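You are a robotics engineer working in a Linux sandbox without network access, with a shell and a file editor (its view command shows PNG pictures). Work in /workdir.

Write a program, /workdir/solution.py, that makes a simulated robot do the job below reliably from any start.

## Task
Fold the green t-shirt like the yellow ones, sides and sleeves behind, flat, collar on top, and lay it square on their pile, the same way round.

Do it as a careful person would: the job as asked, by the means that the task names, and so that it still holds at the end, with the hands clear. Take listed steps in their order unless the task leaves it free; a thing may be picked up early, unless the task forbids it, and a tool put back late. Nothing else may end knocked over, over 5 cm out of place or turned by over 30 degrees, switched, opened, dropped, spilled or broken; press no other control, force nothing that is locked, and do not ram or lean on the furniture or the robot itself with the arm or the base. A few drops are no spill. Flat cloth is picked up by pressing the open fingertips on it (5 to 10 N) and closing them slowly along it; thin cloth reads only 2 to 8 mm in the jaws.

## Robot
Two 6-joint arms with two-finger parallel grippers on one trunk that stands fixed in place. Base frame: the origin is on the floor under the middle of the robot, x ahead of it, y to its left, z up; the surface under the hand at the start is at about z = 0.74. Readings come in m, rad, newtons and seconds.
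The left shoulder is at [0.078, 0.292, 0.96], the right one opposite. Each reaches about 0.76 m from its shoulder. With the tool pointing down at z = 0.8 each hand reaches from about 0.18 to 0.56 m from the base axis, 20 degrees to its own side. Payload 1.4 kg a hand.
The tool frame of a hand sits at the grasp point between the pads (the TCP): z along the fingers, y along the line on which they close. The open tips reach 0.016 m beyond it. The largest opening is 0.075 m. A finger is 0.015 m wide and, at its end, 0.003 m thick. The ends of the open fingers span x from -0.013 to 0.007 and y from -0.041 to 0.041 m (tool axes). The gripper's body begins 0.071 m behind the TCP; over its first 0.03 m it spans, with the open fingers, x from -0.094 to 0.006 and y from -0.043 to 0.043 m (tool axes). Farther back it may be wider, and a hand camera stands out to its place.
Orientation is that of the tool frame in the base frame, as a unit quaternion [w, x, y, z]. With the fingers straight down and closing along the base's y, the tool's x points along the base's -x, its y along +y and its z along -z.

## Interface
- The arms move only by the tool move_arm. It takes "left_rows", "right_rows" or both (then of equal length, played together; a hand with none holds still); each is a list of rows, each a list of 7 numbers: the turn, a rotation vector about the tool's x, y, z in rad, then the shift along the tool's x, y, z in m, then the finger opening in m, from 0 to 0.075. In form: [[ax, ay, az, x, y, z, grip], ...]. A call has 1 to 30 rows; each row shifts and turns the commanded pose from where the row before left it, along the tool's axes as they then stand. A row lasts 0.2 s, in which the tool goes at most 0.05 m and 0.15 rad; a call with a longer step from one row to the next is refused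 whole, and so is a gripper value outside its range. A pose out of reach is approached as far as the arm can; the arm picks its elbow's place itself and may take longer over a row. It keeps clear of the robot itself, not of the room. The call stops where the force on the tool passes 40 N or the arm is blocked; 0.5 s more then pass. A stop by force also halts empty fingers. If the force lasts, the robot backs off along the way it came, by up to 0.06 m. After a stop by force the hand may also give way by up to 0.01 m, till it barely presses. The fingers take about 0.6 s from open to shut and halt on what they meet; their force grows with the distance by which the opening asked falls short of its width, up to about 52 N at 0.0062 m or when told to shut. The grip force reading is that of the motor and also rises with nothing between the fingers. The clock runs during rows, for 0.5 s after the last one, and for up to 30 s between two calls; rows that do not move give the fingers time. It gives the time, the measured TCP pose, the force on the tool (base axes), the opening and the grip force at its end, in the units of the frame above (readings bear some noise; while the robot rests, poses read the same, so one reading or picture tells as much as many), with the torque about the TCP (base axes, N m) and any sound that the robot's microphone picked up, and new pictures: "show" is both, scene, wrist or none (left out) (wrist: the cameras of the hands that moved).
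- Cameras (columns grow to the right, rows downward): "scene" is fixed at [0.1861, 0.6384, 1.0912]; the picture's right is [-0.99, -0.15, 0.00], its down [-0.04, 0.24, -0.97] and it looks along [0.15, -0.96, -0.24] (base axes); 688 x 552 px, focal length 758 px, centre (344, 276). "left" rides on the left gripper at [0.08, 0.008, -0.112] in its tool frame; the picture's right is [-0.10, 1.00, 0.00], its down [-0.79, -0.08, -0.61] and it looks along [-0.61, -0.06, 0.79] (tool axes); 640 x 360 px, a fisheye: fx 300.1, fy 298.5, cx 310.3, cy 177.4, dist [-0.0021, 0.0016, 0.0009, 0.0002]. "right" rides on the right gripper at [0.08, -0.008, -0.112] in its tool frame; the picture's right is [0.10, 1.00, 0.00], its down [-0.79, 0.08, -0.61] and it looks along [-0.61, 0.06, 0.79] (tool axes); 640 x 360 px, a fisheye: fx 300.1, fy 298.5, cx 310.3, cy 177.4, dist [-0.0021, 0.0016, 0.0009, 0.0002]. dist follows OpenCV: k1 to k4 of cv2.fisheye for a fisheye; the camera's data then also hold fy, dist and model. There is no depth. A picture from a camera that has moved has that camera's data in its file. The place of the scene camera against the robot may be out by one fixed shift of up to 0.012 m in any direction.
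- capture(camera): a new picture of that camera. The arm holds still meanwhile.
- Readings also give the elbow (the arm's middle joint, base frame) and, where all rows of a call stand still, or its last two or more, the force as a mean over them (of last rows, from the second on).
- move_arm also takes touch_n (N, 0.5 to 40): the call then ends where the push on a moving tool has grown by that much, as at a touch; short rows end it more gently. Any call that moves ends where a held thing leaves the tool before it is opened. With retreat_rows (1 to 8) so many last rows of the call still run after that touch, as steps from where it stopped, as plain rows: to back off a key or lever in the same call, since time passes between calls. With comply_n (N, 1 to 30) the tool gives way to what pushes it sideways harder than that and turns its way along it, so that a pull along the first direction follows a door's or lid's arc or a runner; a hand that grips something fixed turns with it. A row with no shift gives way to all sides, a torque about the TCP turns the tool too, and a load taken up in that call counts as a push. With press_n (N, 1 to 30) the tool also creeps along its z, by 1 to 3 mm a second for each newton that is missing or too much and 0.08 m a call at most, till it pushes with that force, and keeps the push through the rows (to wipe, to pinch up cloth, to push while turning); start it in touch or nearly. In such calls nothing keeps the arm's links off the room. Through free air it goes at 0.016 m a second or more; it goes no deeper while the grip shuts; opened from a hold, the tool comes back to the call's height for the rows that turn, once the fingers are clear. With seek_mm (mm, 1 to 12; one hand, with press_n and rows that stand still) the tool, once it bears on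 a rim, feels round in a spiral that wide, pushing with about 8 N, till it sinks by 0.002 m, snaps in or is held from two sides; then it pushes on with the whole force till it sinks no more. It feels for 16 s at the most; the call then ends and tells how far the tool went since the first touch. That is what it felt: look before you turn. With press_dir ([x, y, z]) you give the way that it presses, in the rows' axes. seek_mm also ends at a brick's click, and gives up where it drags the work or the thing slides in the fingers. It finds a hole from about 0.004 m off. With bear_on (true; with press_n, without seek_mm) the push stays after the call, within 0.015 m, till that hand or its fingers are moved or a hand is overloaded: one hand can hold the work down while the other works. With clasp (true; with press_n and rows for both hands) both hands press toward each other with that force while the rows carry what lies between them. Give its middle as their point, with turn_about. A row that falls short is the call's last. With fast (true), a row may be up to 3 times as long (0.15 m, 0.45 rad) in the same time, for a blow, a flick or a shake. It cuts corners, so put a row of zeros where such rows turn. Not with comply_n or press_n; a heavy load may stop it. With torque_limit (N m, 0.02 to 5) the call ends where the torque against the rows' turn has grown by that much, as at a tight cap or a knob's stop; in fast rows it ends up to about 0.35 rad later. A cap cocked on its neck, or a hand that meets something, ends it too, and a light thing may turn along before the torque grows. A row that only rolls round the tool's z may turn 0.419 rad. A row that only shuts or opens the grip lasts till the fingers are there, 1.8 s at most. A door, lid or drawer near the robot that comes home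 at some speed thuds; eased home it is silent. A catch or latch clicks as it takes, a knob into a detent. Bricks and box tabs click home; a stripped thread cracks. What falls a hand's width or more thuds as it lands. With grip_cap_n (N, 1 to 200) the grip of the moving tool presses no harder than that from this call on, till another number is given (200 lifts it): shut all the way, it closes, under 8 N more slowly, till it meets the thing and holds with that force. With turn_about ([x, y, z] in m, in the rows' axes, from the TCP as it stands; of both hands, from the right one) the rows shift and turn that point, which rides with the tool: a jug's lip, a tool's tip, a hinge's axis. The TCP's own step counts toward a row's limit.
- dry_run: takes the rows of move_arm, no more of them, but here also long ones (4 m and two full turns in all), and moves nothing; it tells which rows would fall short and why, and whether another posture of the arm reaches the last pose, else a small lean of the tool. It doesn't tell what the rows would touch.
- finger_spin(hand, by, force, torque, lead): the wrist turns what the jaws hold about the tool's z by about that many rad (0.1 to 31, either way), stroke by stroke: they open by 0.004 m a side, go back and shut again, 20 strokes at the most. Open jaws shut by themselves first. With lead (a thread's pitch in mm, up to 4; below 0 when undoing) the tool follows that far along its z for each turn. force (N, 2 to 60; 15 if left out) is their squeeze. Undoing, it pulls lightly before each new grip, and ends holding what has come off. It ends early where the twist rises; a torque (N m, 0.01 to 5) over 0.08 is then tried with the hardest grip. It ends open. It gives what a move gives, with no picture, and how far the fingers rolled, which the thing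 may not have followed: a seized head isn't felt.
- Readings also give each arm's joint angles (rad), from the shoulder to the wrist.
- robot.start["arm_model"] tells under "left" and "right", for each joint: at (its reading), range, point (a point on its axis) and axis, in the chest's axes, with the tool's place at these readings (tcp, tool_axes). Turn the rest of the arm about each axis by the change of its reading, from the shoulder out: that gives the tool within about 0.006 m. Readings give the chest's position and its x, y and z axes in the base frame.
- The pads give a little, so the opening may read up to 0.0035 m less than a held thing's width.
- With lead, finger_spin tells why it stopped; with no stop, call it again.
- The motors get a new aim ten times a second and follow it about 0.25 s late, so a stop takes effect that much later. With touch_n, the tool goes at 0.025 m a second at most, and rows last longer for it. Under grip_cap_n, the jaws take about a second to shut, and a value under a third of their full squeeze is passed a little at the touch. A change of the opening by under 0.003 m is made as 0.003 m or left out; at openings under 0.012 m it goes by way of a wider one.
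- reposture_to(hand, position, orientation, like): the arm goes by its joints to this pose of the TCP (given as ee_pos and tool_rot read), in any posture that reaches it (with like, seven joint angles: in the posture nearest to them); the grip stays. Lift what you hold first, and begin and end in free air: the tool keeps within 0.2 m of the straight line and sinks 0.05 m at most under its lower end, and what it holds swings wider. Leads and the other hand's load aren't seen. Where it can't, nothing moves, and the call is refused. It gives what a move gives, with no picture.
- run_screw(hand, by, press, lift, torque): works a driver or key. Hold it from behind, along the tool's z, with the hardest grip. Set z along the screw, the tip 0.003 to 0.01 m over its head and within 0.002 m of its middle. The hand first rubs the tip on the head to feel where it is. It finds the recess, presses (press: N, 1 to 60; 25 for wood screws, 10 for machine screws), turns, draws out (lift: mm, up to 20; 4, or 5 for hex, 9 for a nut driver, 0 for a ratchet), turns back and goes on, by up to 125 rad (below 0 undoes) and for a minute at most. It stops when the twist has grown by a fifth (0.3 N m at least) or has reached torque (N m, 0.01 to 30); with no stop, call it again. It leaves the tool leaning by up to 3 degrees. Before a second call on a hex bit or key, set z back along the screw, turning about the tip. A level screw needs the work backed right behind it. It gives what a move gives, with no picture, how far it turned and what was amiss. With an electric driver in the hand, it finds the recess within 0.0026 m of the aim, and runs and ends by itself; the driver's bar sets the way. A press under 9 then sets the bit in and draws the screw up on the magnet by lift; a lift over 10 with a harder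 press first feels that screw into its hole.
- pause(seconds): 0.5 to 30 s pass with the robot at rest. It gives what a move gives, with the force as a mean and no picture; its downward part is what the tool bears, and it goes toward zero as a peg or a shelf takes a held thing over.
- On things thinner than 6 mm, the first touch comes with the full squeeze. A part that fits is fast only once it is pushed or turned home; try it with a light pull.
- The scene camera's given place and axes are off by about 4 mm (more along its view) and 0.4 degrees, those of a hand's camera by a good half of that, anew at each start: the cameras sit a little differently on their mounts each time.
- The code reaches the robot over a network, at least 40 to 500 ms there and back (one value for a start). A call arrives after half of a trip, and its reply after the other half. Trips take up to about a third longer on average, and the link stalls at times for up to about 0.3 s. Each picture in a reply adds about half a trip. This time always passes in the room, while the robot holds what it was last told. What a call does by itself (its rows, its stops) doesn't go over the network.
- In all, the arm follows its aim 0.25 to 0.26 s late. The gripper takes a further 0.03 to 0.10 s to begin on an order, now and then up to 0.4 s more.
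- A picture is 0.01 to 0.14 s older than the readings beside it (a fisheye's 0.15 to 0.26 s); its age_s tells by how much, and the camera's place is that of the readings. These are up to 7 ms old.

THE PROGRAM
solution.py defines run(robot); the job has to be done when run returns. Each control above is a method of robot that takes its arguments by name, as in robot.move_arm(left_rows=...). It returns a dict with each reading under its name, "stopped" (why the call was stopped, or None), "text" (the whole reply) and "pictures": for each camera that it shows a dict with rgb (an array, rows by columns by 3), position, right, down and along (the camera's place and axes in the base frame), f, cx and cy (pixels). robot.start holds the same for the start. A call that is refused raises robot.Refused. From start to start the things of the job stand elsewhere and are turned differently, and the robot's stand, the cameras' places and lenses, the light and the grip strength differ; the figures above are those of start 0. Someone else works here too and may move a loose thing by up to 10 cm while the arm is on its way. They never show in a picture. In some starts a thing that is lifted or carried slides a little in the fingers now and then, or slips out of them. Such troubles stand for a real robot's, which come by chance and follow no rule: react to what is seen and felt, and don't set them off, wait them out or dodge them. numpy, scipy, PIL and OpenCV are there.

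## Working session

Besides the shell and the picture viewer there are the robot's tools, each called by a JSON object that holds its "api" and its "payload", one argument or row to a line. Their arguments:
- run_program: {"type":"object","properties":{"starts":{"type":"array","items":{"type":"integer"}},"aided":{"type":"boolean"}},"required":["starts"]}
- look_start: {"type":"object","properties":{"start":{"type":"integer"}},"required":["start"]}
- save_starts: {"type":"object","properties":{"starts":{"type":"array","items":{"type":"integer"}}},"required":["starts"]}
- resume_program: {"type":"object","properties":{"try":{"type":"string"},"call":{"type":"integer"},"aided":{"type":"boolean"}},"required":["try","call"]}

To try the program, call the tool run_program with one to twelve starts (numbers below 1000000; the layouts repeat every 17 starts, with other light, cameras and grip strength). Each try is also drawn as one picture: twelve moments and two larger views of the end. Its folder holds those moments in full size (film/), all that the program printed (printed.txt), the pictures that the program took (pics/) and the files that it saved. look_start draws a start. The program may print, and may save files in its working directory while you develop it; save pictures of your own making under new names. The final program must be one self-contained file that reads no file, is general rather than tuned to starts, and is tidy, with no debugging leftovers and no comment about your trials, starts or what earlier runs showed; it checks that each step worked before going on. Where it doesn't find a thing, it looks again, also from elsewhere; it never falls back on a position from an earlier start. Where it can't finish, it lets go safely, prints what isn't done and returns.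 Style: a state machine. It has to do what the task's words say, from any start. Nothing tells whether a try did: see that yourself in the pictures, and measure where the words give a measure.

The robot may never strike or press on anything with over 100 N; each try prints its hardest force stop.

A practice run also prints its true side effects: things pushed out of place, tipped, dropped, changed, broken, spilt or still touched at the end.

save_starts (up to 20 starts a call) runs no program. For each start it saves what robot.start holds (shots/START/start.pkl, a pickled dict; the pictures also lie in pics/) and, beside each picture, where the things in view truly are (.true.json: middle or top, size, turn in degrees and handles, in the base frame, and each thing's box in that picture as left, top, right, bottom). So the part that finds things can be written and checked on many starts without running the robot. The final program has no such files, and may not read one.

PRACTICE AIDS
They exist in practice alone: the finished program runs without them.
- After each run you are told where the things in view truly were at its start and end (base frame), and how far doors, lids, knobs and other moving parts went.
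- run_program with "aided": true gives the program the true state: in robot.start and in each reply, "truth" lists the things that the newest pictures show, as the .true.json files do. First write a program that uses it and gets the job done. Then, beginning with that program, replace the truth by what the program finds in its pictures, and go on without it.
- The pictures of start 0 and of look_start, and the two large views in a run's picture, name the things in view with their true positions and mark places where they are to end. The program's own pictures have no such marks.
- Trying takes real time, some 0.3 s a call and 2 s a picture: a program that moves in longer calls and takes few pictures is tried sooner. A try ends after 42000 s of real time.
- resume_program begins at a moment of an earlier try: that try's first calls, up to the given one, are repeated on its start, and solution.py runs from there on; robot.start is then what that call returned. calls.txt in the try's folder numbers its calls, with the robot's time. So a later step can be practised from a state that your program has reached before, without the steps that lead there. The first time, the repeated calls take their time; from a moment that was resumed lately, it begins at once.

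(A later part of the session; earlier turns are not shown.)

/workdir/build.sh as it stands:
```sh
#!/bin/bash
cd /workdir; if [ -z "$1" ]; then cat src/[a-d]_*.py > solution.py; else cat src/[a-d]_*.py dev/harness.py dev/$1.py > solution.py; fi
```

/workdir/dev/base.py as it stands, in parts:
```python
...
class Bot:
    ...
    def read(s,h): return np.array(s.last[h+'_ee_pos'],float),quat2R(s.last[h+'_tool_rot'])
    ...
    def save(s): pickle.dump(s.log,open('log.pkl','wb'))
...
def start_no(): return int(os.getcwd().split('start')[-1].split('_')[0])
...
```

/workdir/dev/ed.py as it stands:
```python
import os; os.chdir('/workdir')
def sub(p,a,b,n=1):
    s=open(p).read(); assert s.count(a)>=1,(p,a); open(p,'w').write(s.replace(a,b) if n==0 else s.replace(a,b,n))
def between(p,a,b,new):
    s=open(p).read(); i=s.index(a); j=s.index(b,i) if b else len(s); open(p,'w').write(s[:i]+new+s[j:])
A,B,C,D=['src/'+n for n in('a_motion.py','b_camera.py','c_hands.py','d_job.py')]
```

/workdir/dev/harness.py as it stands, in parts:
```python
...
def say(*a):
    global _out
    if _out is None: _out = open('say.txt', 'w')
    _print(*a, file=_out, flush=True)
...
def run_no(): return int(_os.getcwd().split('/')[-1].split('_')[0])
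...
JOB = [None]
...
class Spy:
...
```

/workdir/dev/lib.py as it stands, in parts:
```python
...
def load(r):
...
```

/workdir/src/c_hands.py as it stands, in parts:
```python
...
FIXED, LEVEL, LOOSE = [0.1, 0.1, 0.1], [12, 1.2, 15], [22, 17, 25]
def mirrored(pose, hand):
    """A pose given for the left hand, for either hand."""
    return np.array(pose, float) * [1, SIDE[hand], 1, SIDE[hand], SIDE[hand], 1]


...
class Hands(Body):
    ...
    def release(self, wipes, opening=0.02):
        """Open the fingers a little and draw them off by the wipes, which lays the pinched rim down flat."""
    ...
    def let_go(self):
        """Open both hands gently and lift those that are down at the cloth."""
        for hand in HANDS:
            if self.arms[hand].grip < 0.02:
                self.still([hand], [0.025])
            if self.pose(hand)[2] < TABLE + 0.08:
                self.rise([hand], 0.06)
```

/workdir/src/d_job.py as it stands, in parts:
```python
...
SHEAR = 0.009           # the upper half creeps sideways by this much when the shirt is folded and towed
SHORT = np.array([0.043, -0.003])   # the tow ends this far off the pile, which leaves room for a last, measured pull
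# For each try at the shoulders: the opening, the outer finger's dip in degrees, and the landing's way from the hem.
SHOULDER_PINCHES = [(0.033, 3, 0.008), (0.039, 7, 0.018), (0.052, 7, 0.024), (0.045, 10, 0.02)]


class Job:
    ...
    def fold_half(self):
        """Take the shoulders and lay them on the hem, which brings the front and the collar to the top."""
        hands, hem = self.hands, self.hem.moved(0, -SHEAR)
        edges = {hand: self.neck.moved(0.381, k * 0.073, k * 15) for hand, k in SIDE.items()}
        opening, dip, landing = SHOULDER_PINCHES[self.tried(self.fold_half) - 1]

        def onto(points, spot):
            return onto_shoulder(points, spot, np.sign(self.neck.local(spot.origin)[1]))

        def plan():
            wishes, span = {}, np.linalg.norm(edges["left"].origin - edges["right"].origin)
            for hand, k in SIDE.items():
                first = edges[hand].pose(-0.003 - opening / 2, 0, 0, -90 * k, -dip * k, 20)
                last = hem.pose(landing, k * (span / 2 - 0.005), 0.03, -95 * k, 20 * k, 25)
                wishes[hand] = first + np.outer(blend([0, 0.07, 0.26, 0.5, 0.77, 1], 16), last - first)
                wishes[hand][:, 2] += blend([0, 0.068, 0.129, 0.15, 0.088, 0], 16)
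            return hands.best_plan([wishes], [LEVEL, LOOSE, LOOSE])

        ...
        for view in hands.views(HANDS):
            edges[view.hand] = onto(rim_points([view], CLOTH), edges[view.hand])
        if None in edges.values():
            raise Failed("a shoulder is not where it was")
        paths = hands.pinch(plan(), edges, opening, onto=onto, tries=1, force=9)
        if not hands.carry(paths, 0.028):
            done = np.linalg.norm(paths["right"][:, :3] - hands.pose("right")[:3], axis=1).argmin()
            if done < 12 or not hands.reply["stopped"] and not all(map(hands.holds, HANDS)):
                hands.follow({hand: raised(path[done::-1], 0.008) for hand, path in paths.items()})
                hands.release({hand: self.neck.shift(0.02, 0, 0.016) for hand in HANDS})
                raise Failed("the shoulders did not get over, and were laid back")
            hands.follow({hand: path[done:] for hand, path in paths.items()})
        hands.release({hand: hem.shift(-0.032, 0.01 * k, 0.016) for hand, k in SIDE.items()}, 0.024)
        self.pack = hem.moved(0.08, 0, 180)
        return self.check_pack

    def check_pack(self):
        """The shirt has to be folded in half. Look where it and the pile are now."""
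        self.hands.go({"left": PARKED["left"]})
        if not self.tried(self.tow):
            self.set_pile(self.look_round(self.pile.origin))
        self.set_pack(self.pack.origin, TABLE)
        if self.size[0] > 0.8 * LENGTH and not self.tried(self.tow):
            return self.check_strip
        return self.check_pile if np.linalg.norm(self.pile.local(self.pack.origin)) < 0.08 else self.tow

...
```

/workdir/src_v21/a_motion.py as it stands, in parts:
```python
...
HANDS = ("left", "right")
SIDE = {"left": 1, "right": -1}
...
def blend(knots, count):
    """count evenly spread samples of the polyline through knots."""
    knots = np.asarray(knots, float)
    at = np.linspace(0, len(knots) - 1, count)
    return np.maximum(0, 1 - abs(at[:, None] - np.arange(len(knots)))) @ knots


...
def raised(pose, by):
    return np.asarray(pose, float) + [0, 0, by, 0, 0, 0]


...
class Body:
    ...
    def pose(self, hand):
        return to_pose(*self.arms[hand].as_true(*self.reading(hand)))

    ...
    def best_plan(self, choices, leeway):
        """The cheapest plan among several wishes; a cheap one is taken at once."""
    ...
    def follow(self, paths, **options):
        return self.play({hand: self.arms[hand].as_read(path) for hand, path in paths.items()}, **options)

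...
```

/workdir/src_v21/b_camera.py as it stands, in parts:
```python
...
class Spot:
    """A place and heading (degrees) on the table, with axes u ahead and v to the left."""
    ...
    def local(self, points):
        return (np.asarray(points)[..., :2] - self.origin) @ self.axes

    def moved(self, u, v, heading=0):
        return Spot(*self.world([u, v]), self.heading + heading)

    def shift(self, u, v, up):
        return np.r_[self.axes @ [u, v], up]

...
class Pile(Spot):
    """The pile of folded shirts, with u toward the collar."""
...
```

```bash
cd /workdir && python - <<'E'
exec(open('dev/ed.py').read())
sub(D,'''# For each try at the shoulders: the opening, the outer finger's dip in degrees, and the landing's way from the hem.
SHOULDER_PINCHES = [(0.033, 3, 0.008), (0.039, 7, 0.018), (0.052, 7, 0.024), (0.045, 10, 0.02)]
''','''# For each try at the shoulders: the opening, the outer finger's dip in degrees, and how far from the hem
# the line lies about which each shoulder's place is mirrored.
SHOULDER_PINCHES = [(0.033, 3, 0.192), (0.039, 7, 0.196), (0.052, 7, 0.199), (0.045, 10, 0.197)]
''')
sub(D,'opening, dip, landing = SHOULDER','opening, dip, mirror = SHOULDER')
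sub(D,'''                last = hem.pose(landing, k * (span / 2 - 0.005), 0.03, -95 * k, 20 * k, 25)
''','''                landing = 2 * mirror - hem.local(edges[hand].origin)[0]
                last = hem.pose(landing, k * (span / 2 - 0.005), 0.03, -95 * k, 20 * k, 25)
''')
sub(D,'''                hands.follow({hand: raised(path[done::-1], 0.008) for hand, path in paths.items()})
                hands.release({hand: self.neck.shift(0.02, 0, 0.016) for hand in HANDS})
                raise''','''                self.lay_back({hand: path[done::-1] for hand, path in paths.items()})
                raise''')
sub(D,'''    def check_pack(self):''','''    def lay_back(self, paths):
        """Lay the shoulders down along these paths, a little beyond their ends, which draws the cloth taut."""
        wishes = {hand: path + blend([np.zeros(6), np.r_[self.neck.shift(0.018, 0.008 * SIDE[hand], 0.008), 0, 0, 0]],
                                     len(path)) for hand, path in paths.items()}
        self.hands.follow(self.hands.plan(wishes, [FIXED, LOOSE])[0], step=0.02)
        self.hands.release({hand: self.neck.shift(0.015, 0.008 * k, 0.016) for hand, k in SIDE.items()})

    def check_pack(self):''')
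E
cat > dev/r4.py <<'E'
class Trial(Job):
    def survey(self):
        hands = self.hands
        self.shirt, self.neck, self.hem, *e = [Spot(*s) for s in _pickle.load(open('/workdir/dev/s11608.pkl', 'rb'))]
        self.table_edge = .18; edges = dict(zip(HANDS, e)); hem = self.hem.moved(0, -SHEAR); opening, dip, landing = .033, 3, .008
        wishes, span = {}, np.linalg.norm(edges["left"].origin - edges["right"].origin)
        for hand, k in SIDE.items():
            first = edges[hand].pose(-0.003 - opening / 2, 0, 0, -90 * k, -dip * k, 20)
            last = hem.pose(landing, k * (span / 2 - 0.005), 0.03, -95 * k, 20 * k, 25)
            wishes[hand] = first + np.outer(blend([0, 0.07, 0.26, 0.5, 0.77, 1], 16), last - first)
            wishes[hand][:, 2] += blend([0, 0.068, 0.129, 0.15, 0.088, 0], 16)
        paths = hands.best_plan([wishes], [LEVEL, LOOSE, LOOSE])
        done = np.linalg.norm(paths["right"][:, :3] - hands.pose("right")[:3], axis=1).argmin()
        say('done', done, paths['left'][[0, done]], hands.pose('left'))
        for h in HANDS: hands.arms[h].grip = 0.
        if run_no() in OLD:
            hands.follow({hand: raised(path[done::-1], 0.008) for hand, path in paths.items()})
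            hands.release({hand: self.neck.shift(0.02, 0, 0.016) for hand in HANDS})
        else: self.lay_back({hand: path[done::-1] for hand, path in paths.items()})
        hands.let_go(); self.visits[self.fold_half] = 1
        return self.check_strip
OLD = [39]
PICTURES = []
def setup(robot, folder):
    start = _pickle.load(open('/workdir/shots/%d/start.pkl' % (start_no() % 17), 'rb')); error, S, Q = _pickle.load(open(f'/workdir/runs/{folder}/cal2.pkl', 'rb'))
    class R:
        Refused = robot.Refused; move_arm = staticmethod(robot.move_arm); capture = staticmethod(robot.capture)
    R.start = dict(start, **{k: v for k, v in robot.start.items() if k != 'pictures'})
    spy = Spy(R); job = JOB[0] = Trial(spy); spy.body = job.hands; spy.save = lambda: None
    for h in HANDS: job.hands.arms[h].error = error[h]
    job.hands.pile = Pile(*Q); job.spread = []
    return spy, job
def run(robot):
    spy, job = setup(robot, '036_start11608'); job.run()
E
./build.sh r4; python -c "import solution"
```

```text
(no output)
```

{"api": "resume_program", "payload": {
  "try": "036_start11608",
  "call": 44
}}

```text
start 11608: the program ran to its end; ended at 210 s after 53 calls; force stops 0; side effects: none; picture: runs/038_start11608/film.png
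truly, at the start (base frame, m): green t-shirt middle [0.423, 0.011, 0.742], its own corners (two of the hem, then the upper outer ends) [[0.19, -0.091, 0.742], [0.256, 0.203, 0.742], [0.572, 0.214, 0.743], [0.471, -0.236, 0.743]], the middle of its top edge [0.598, -0.028, 0.742], 100% lying open; folded yellow t-shirt middle [0.488, -0.454, 0.77], turned -114.0 degrees; folded yellow t-shirt middle [0.49, -0.452, 0.75], turned -116.0 degrees
truly, at the end (base frame, m): green t-shirt middle [0.479, -0.448, 0.793], its own corners (two of the hem, then the upper outer ends) [[0.546, -0.467, 0.791], [0.531, -0.487, 0.79], [0.522, -0.426, 0.792], [0.466, -0.456, 0.792]], the middle of its top edge [0.584, -0.477, 0.782], 29% lying open; folded yellow t-shirt middle [0.488, -0.454, 0.77], turned -114.0 degrees; folded yellow t-shirt middle [0.49, -0.452, 0.75], turned -116.0 degrees
Done: the folded shirt lies square on the pile. It measures 18.2 by 20.5 cm; its edges are up to 1.4 cm off the pile's.
```

```bash
cd /workdir; head -60 runs/038_start11608/say.txt | cut -c1-210; python - <<'E'
import glob,os
from PIL import Image,ImageDraw
r='/workdir/runs/038_start11608'
P=[p for p in sorted(glob.glob(r+'/pics/*.png')) if 'scene' not in p]
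W,H=480,270; C=4; M=Image.new('RGB',(W*C,H*(-(-len(P)//C))))
for i,p in enumerate(P):
    im=Image.open(p).convert('RGB').resize((W,H)).point(lambda v:int(255*(v/255)**.75)); ImageDraw.Draw(im).text((2,2),os.path.basename(p),fill='magenta'); M.paste(im,(W*(i%C),H*(i//C)))
M.save('dev/v.png')
E
```

```text
done 5 [[  0.606   0.052   0.74  -75.414  -3.092  39.127]
 [  0.537   0.057   0.855 -81.107   0.342  38.319]] [  0.526   0.056   0.855 -80.646  -0.58   37.393]
  KNOW shirt <0.237,0.026,-4.6> neck <0.236,0.023,-4.7> pack None pile <0.491,-0.458,-24.2> bulge None
1 survey1.lay_back n=8 t=104.3 rt=32 | l [622,58,752,-74,-1,41] d[-2,0,5] F[-5,1,3] w=5.1/14 | r [619,-69,750,69,2,34] d[1,3,4] F[-4,-1,0] w=0.0/45
2 survey1.lay_back.release.still n=1 t=105.6 rt=41 | l [624,57,752,-74,-1,42] d[0,-1,5] F[1,0,2] w=20.0/0 | r [620,-70,750,69,2,34] d[2,3,4] F[-6,-1,0] w=20.0/0
3 survey1.lay_back.release n=3 t=107.4 rt=54 | l [640,61,796,-72,2,44] d[-1,-2,-1] F[4,-1,-1] w=20.0/0 | r [632,-80,791,67,1,36] d[-3,-1,-3] F[5,1,-2] w=20.0/0
4 survey1.let_go.rise n=2 t=108.7 rt=55 | l [640,59,854,-71,4,46] d[0,-2,-2] F[2,0,-2] w=20.0/0
5 survey1.let_go.rise n=2 t=110.0 rt=56 | r [636,-81,846,67,-2,38] d[3,0,-3] F[0,1,0] w=20.0/0
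6 check_strip1.go n=5 t=112.0 rt=57 | l [439,151,956,-77,9,4] d[3,-4,-3] F[2,-1,1] w=20.0/0 | r [440,-128,957,77,-9,4] d[4,7,-1] F[2,1,0] w=20.0/0
7 check_strip1.views n=1 t=113.0 rt=59 | l [437,157,957,-77,10,3] d[0,4,-1] F[2,-1,1] w=20.0/0 | r [437,-134,956,77,-10,2] d[-1,-2,-1] F[3,1,1] w=20.0/0
  KNOW shirt <0.270,0.029,0.1> neck <0.261,0.086,-6.9> pack None pile <0.491,-0.458,-24.2> bulge [ 0.153 -0.089]
8 fold_half2.hover.go n=5 t=116.3 rt=64 | l [622,122,782,-68,-5,41] d[-4,11,1] F[-6,0,0] w=55.0/0 | r [605,-36,780,63,6,35] d[-5,-12,-1] F[-5,-1,0] w=55.0/0
9 fold_half2.views n=1 t=117.4 rt=66 | l [624,120,783,-68,-6,41] d[-1,5,1] F[-5,1,1] w=55.0/0 | r [607,-34,781,63,6,36] d[-1,-5,1] F[-5,-1,0] w=55.0/0
10 fold_half2.pinch.hover.go n=1 t=120.1 rt=69 | l [609,68,782,-71,-6,42] d[-5,0,0] F[-2,0,0] w=55.0/0 | r [606,-29,781,69,6,39] d[2,-2,2] F[0,1,1] w=55.0/0
11 fold_half2.pinch.views n=1 t=121.2 rt=71 | l [612,67,785,-71,-6,42] d[0,-1,3] F[-5,0,0] w=55.0/0 | r [605,-28,782,70,6,40] d[0,0,1] F[1,0,1] w=55.0/0
12 fold_half2.pinch.press n=3 t=123.0 rt=77 | l [610,73,757,-70,-7,41] d[0,-1,4] F[0,0,2] w=38.9/0 | r [598,-34,751,70,8,39] d[-3,-2,-1] F[-3,0,1] w=38.9/0
13 fold_half2.pinch.press.still n=5 t=124.9 rt=93 | l [609,71,746,-71,-8,43] d[-1,-3,-7] F[0,4,12] w=38.7/0 | r [598,-31,744,71,8,41] d[-3,1,-9] F[-7,-4,11] w=38.7/0
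14 fold_half2.pinch.still n=1 t=127.6 rt=122 | l [612,67,746,-71,-7,44] d[3,-5,4] F[2,2,10] w=3.3/59 | r [598,-25,744,72,8,42] d[-1,6,5] F[-4,-2,7] w=2.9/59
15 fold_half2.carry n=17 t=131.8 rt=167 | l [294,74,762,-89,15,33] d[-6,-3,-7] F[0,0,2] w=3.3/58 | r [309,-40,760,100,-13,55] d[-6,-9,-9] F[0,0,2] w=2.6/59
16 fold_half2.release.still n=1 t=133.1 rt=183 | l [299,72,764,-88,16,34] d[-2,-4,-6] F[0,1,2] w=24.2/0 | r [313,-38,762,100,-14,56] d[-3,-6,-7] F[-1,0,0] w=23.8/0
17 fold_half2.release n=3 t=134.8 rt=199 | l [273,73,806,-88,18,35] d[5,-9,-4] F[0,1,-1] w=24.2/0 | r [285,-50,803,100,-17,57] d[3,-3,-3] F[0,-1,-2] w=23.8/0
  KNOW shirt <0.270,0.029,0.1> neck <0.261,0.086,-6.9> pack <0.354,0.022,180.1> pile <0.491,-0.458,-24.2> bulge [ 0.153 -0.089]
18 check_pack1.go n=7 t=137.0 rt=205 | l [471,328,922,-1,0,13] d[11,-2,-7] F[-2,1,0] w=24.2/0
19 check_pack1.go n=10 t=139.9 rt=206 | r [449,-468,1008,65,-14,-8] d[14,1,-9] F[-3,0,0] w=74.6/0
20 check_pack1.views n=1 t=141.0 rt=208 | r [440,-469,1008,65,-12,-9] d[-1,0,-5] F[-2,0,-1] w=74.6/0
21 check_pack1.go n=11 t=144.3 rt=210 | r [452,-420,1013,-101,11,-8] d[-3,-7,-6] F[-2,1,-2] w=74.6/0
22 check_pack1.views n=1 t=145.3 rt=211 | r [454,-419,1014,-104,11,-9] d[1,-3,-2] F[-2,2,-2] w=74.6/0
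  KNOW shirt <0.270,0.029,0.1> neck <0.261,0.086,-6.9> pack <0.354,0.022,180.1> pile <0.491,-0.459,-24.4> bulge [ 0.153 -0.089]
23 check_pack1.go n=9 t=148.8 rt=213 | r [311,5,1024,-39,12,-11] d[13,-1,6] F[2,2,1] w=74.6/0
24 check_pack1.views n=1 t=149.8 rt=214 | r [310,6,1024,-38,12,-11] d[5,0,3] F[2,1,1] w=74.6/0
25 check_pack1.go n=11 t=153.1 rt=216 | r [341,-35,1019,129,-12,-8] d[-3,0,1] F[2,2,1] w=74.6/0
26 check_pack1.views n=1 t=154.2 rt=217 | r [344,-34,1021,131,-12,-9] d[1,1,2] F[1,1,0] w=74.6/0
  KNOW shirt <0.270,0.029,0.1> neck <0.261,0.086,-6.9> pack <0.330,0.032,181.7> pile <0.491,-0.459,-24.4> bulge [ 0.153 -0.089]
27 tow1.pinch.hover.go n=5 t=156.4 rt=220 | r [427,100,794,121,-2,14] d[4,-5,6] F[-4,-4,-1] w=68.4/0
28 tow1.pinch.views n=1 t=157.4 rt=223 | r [427,104,794,121,-3,15] d[2,2,4] F[-3,-2,-1] w=68.4/0
29 tow1.pinch.press n=3 t=159.1 rt=227 | r [421,110,759,121,0,15] d[1,2,5] F[0,0,1] w=51.5/0
30 tow1.pinch.press.still n=5 t=161.0 rt=245 | r [421,110,747,121,0,15] d[1,2,-6] F[-4,-5,7] w=51.7/1
31 tow1.pinch.still n=1 t=163.0 rt=268 | r [420,110,747,120,0,15] d[0,2,4] F[-3,-4,6] w=5.1/59
32 tow1.carry n=22 t=169.5 rt=348 | r [613,-264,768,28,16,22] d[0,2,-12] F[6,0,0] w=4.6/60
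33 tow1.carry n=22 t=174.8 rt=418 | r [417,-503,798,-63,17,14] d[4,9,-9] F[2,1,-1] w=4.4/59
34 tow1.catch_up n=1 t=175.8 rt=439 | r [416,-517,807,-64,18,16] d[8,5,-10] F[0,0,-1] w=4.4/59
  KNOW shirt <0.270,0.029,0.1> neck <0.261,0.086,-6.9> pack <0.513,-0.471,-14.1> pile <0.491,-0.459,-24.4> bulge [ 0.153 -0.089]
35 tow1.release.still n=1 t=177.1 rt=454 | r [415,-516,808,-64,17,15] d[6,6,-10] F[1,-1,-1] w=35.4/0
36 tow1.release n=3 t=178.6 rt=467 | r [383,-532,837,-65,17,16] d[5,0,-11] F[0,1,-1] w=35.4/0
37 check_pile1.go n=4 t=180.4 rt=469 | r [464,-416,1012,-103,13,-9] d[9,-3,-6] F[-2,1,-1] w=75.0/0
38 check_pile1.views n=1 t=181.4 rt=470 | r [461,-414,1011,-105,12,-10] d[1,0,-4] F[-2,2,-1] w=75.0/0
39 check_pile1.go n=11 t=184.8 rt=472 | r [434,-463,1008,61,-11,-8] d[1,6,-10] F[2,0,0] w=75.0/0
40 check_pile1.views n=1 t=185.8 rt=474 | r [435,-465,1009,63,-11,-9] d[1,1,-4] F[0,0,-1] w=75.0/0
  KNOW shirt <0.270,0.029,0.1> neck <0.261,0.086,-6.9> pack <0.503,-0.467,-14.1> pile <0.490,-0.453,-24.5> bulge [ 0.153 -0.089]
41 square1.pinch.hover.go n=11 t=189.2 rt=476 | r [417,-415,829,-100,-1,0] d[-11,1,-1] F[1,0,0] w=55.0/0
42 square1.pinch.views n=1 t=190.3 rt=477 | r [420,-415,829,-102,-1,0] d[-2,0,0] F[0,0,0] w=55.0/0
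43 square1.pinch.press n=3 t=192.5 rt=494 | r [428,-417,792,-105,0,0] d[0,0,0] F[0,0,1] w=38.9/0
44 square1.pinch.press.still n=5 t=194.3 rt=521 | r [428,-415,787,-105,-1,-1] d[0,1,-6] F[-2,0,8] w=38.9/0
45 square1.pinch.still n=1 t=195.6 rt=540 | r [435,-415,786,-105,1,-1] d[6,1,4] F[-1,-1,9] w=3.3/59
46 square1.carry n=4 t=197.2 rt=562 | r [427,-392,801,-105,10,0] d[-4,0,-3] F[1,-2,-1] w=3.3/59
47 square1.release.still n=1 t=198.5 rt=575 | r [433,-394,802,-105,12,0] d[0,-1,-2] F[-1,1,-1] w=35.2/0
48 square1.release n=3 t=200.0 rt=587 | r [400,-386,840,-106,13,0] d[5,-2,-2] F[0,1,-2] w=35.2/0
49 check_pile2.go n=4 t=201.7 rt=588 | r [462,-416,1014,-106,15,-9] d[7,-8,-3] F[-1,1,0] w=75.0/0
50 check_pile2.views n=1 t=202.7 rt=589 | r [453,-410,1014,-106,12,-10] d[-4,1,-3] F[-3,2,-2] w=75.0/0
51 check_pile2.go n=11 t=206.1 rt=591 | r [431,-458,1018,62,-11,-8] d[-2,5,0] F[0,0,1] w=75.0/0
```

View /workdir/dev/v.png

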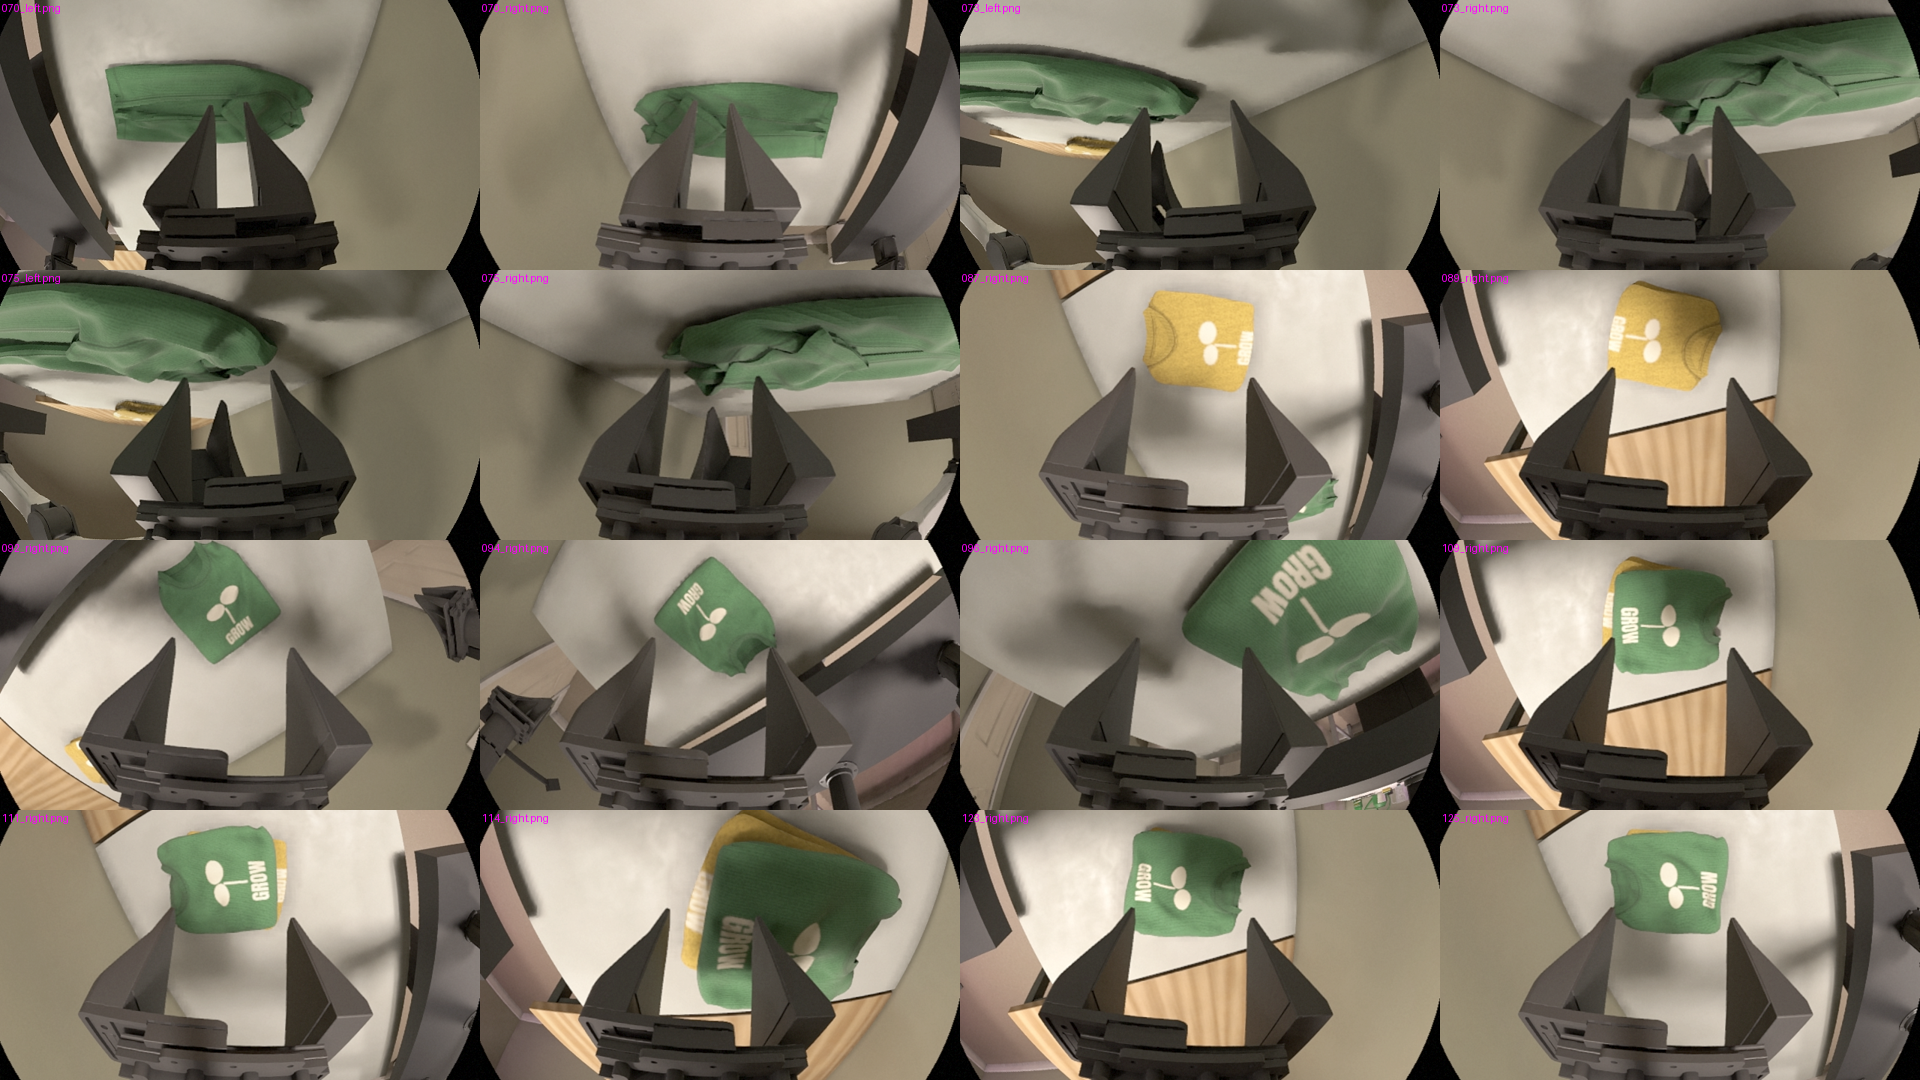

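```bash
cd /workdir && ls && cat build.sh && ls runs | tail -5 && wc -l src/*.py
```

```text
build.sh
dev
mkres.py
pics
runs
say.txt
shots
solution.py
src
src_v10
src_v11
src_v12
src_v13
src_v14
src_v15
src_v16
src_v17
src_v18
src_v19
src_v20
src_v21
src_v9
start0
#!/bin/bash
cd /workdir; if [ -z "$1" ]; then cat src/[a-d]_*.py > solution.py; else cat src/[a-d]_*.py dev/harness.py dev/$1.py > solution.py; fi
036_start11593
036_start11608
036_start11621
037_start11608
038_start11608
  341 src/a_motion.py
  353 src/b_camera.py
  192 src/c_hands.py
  368 src/d_job.py
 1254 total
```

```bash
cd /workdir && diff -r src_v21 src | head -200
```

```text
diff -r src_v21/d_job.py src/d_job.py
12,13c12,14
< # For each try at the shoulders: the opening, the outer finger's dip in degrees, and the landing's way from the hem.
< SHOULDER_PINCHES = [(0.033, 3, 0.008), (0.039, 7, 0.018), (0.052, 7, 0.024), (0.045, 10, 0.02)]
---
> # For each try at the shoulders: the opening, the outer finger's dip in degrees, and how far from the hem
> # the line lies about which each shoulder's place is mirrored.
> SHOULDER_PINCHES = [(0.033, 3, 0.192), (0.039, 7, 0.196), (0.052, 7, 0.199), (0.045, 10, 0.197)]
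230c231
<         opening, dip, landing = SHOULDER_PINCHES[self.tried(self.fold_half) - 1]
---
>         opening, dip, mirror = SHOULDER_PINCHES[self.tried(self.fold_half) - 1]
238a240
>                 landing = 2 * mirror - hem.local(edges[hand].origin)[0]
253,254c255
<                 hands.follow({hand: raised(path[done::-1], 0.008) for hand, path in paths.items()})
<                 hands.release({hand: self.neck.shift(0.02, 0, 0.016) for hand in HANDS})
---
>                 self.lay_back({hand: path[done::-1] for hand, path in paths.items()})
259a261,267
> 
>     def lay_back(self, paths):
>         """Lay the shoulders down along these paths, a little beyond their ends, which draws the cloth taut."""
>         wishes = {hand: path + blend([np.zeros(6), np.r_[self.neck.shift(0.018, 0.008 * SIDE[hand], 0.008), 0, 0, 0]],
>                                      len(path)) for hand, path in paths.items()}
>         self.hands.follow(self.hands.plan(wishes, [FIXED, LOOSE])[0], step=0.02)
>         self.hands.release({hand: self.neck.shift(0.015, 0.008 * k, 0.016) for hand, k in SIDE.items()})
```

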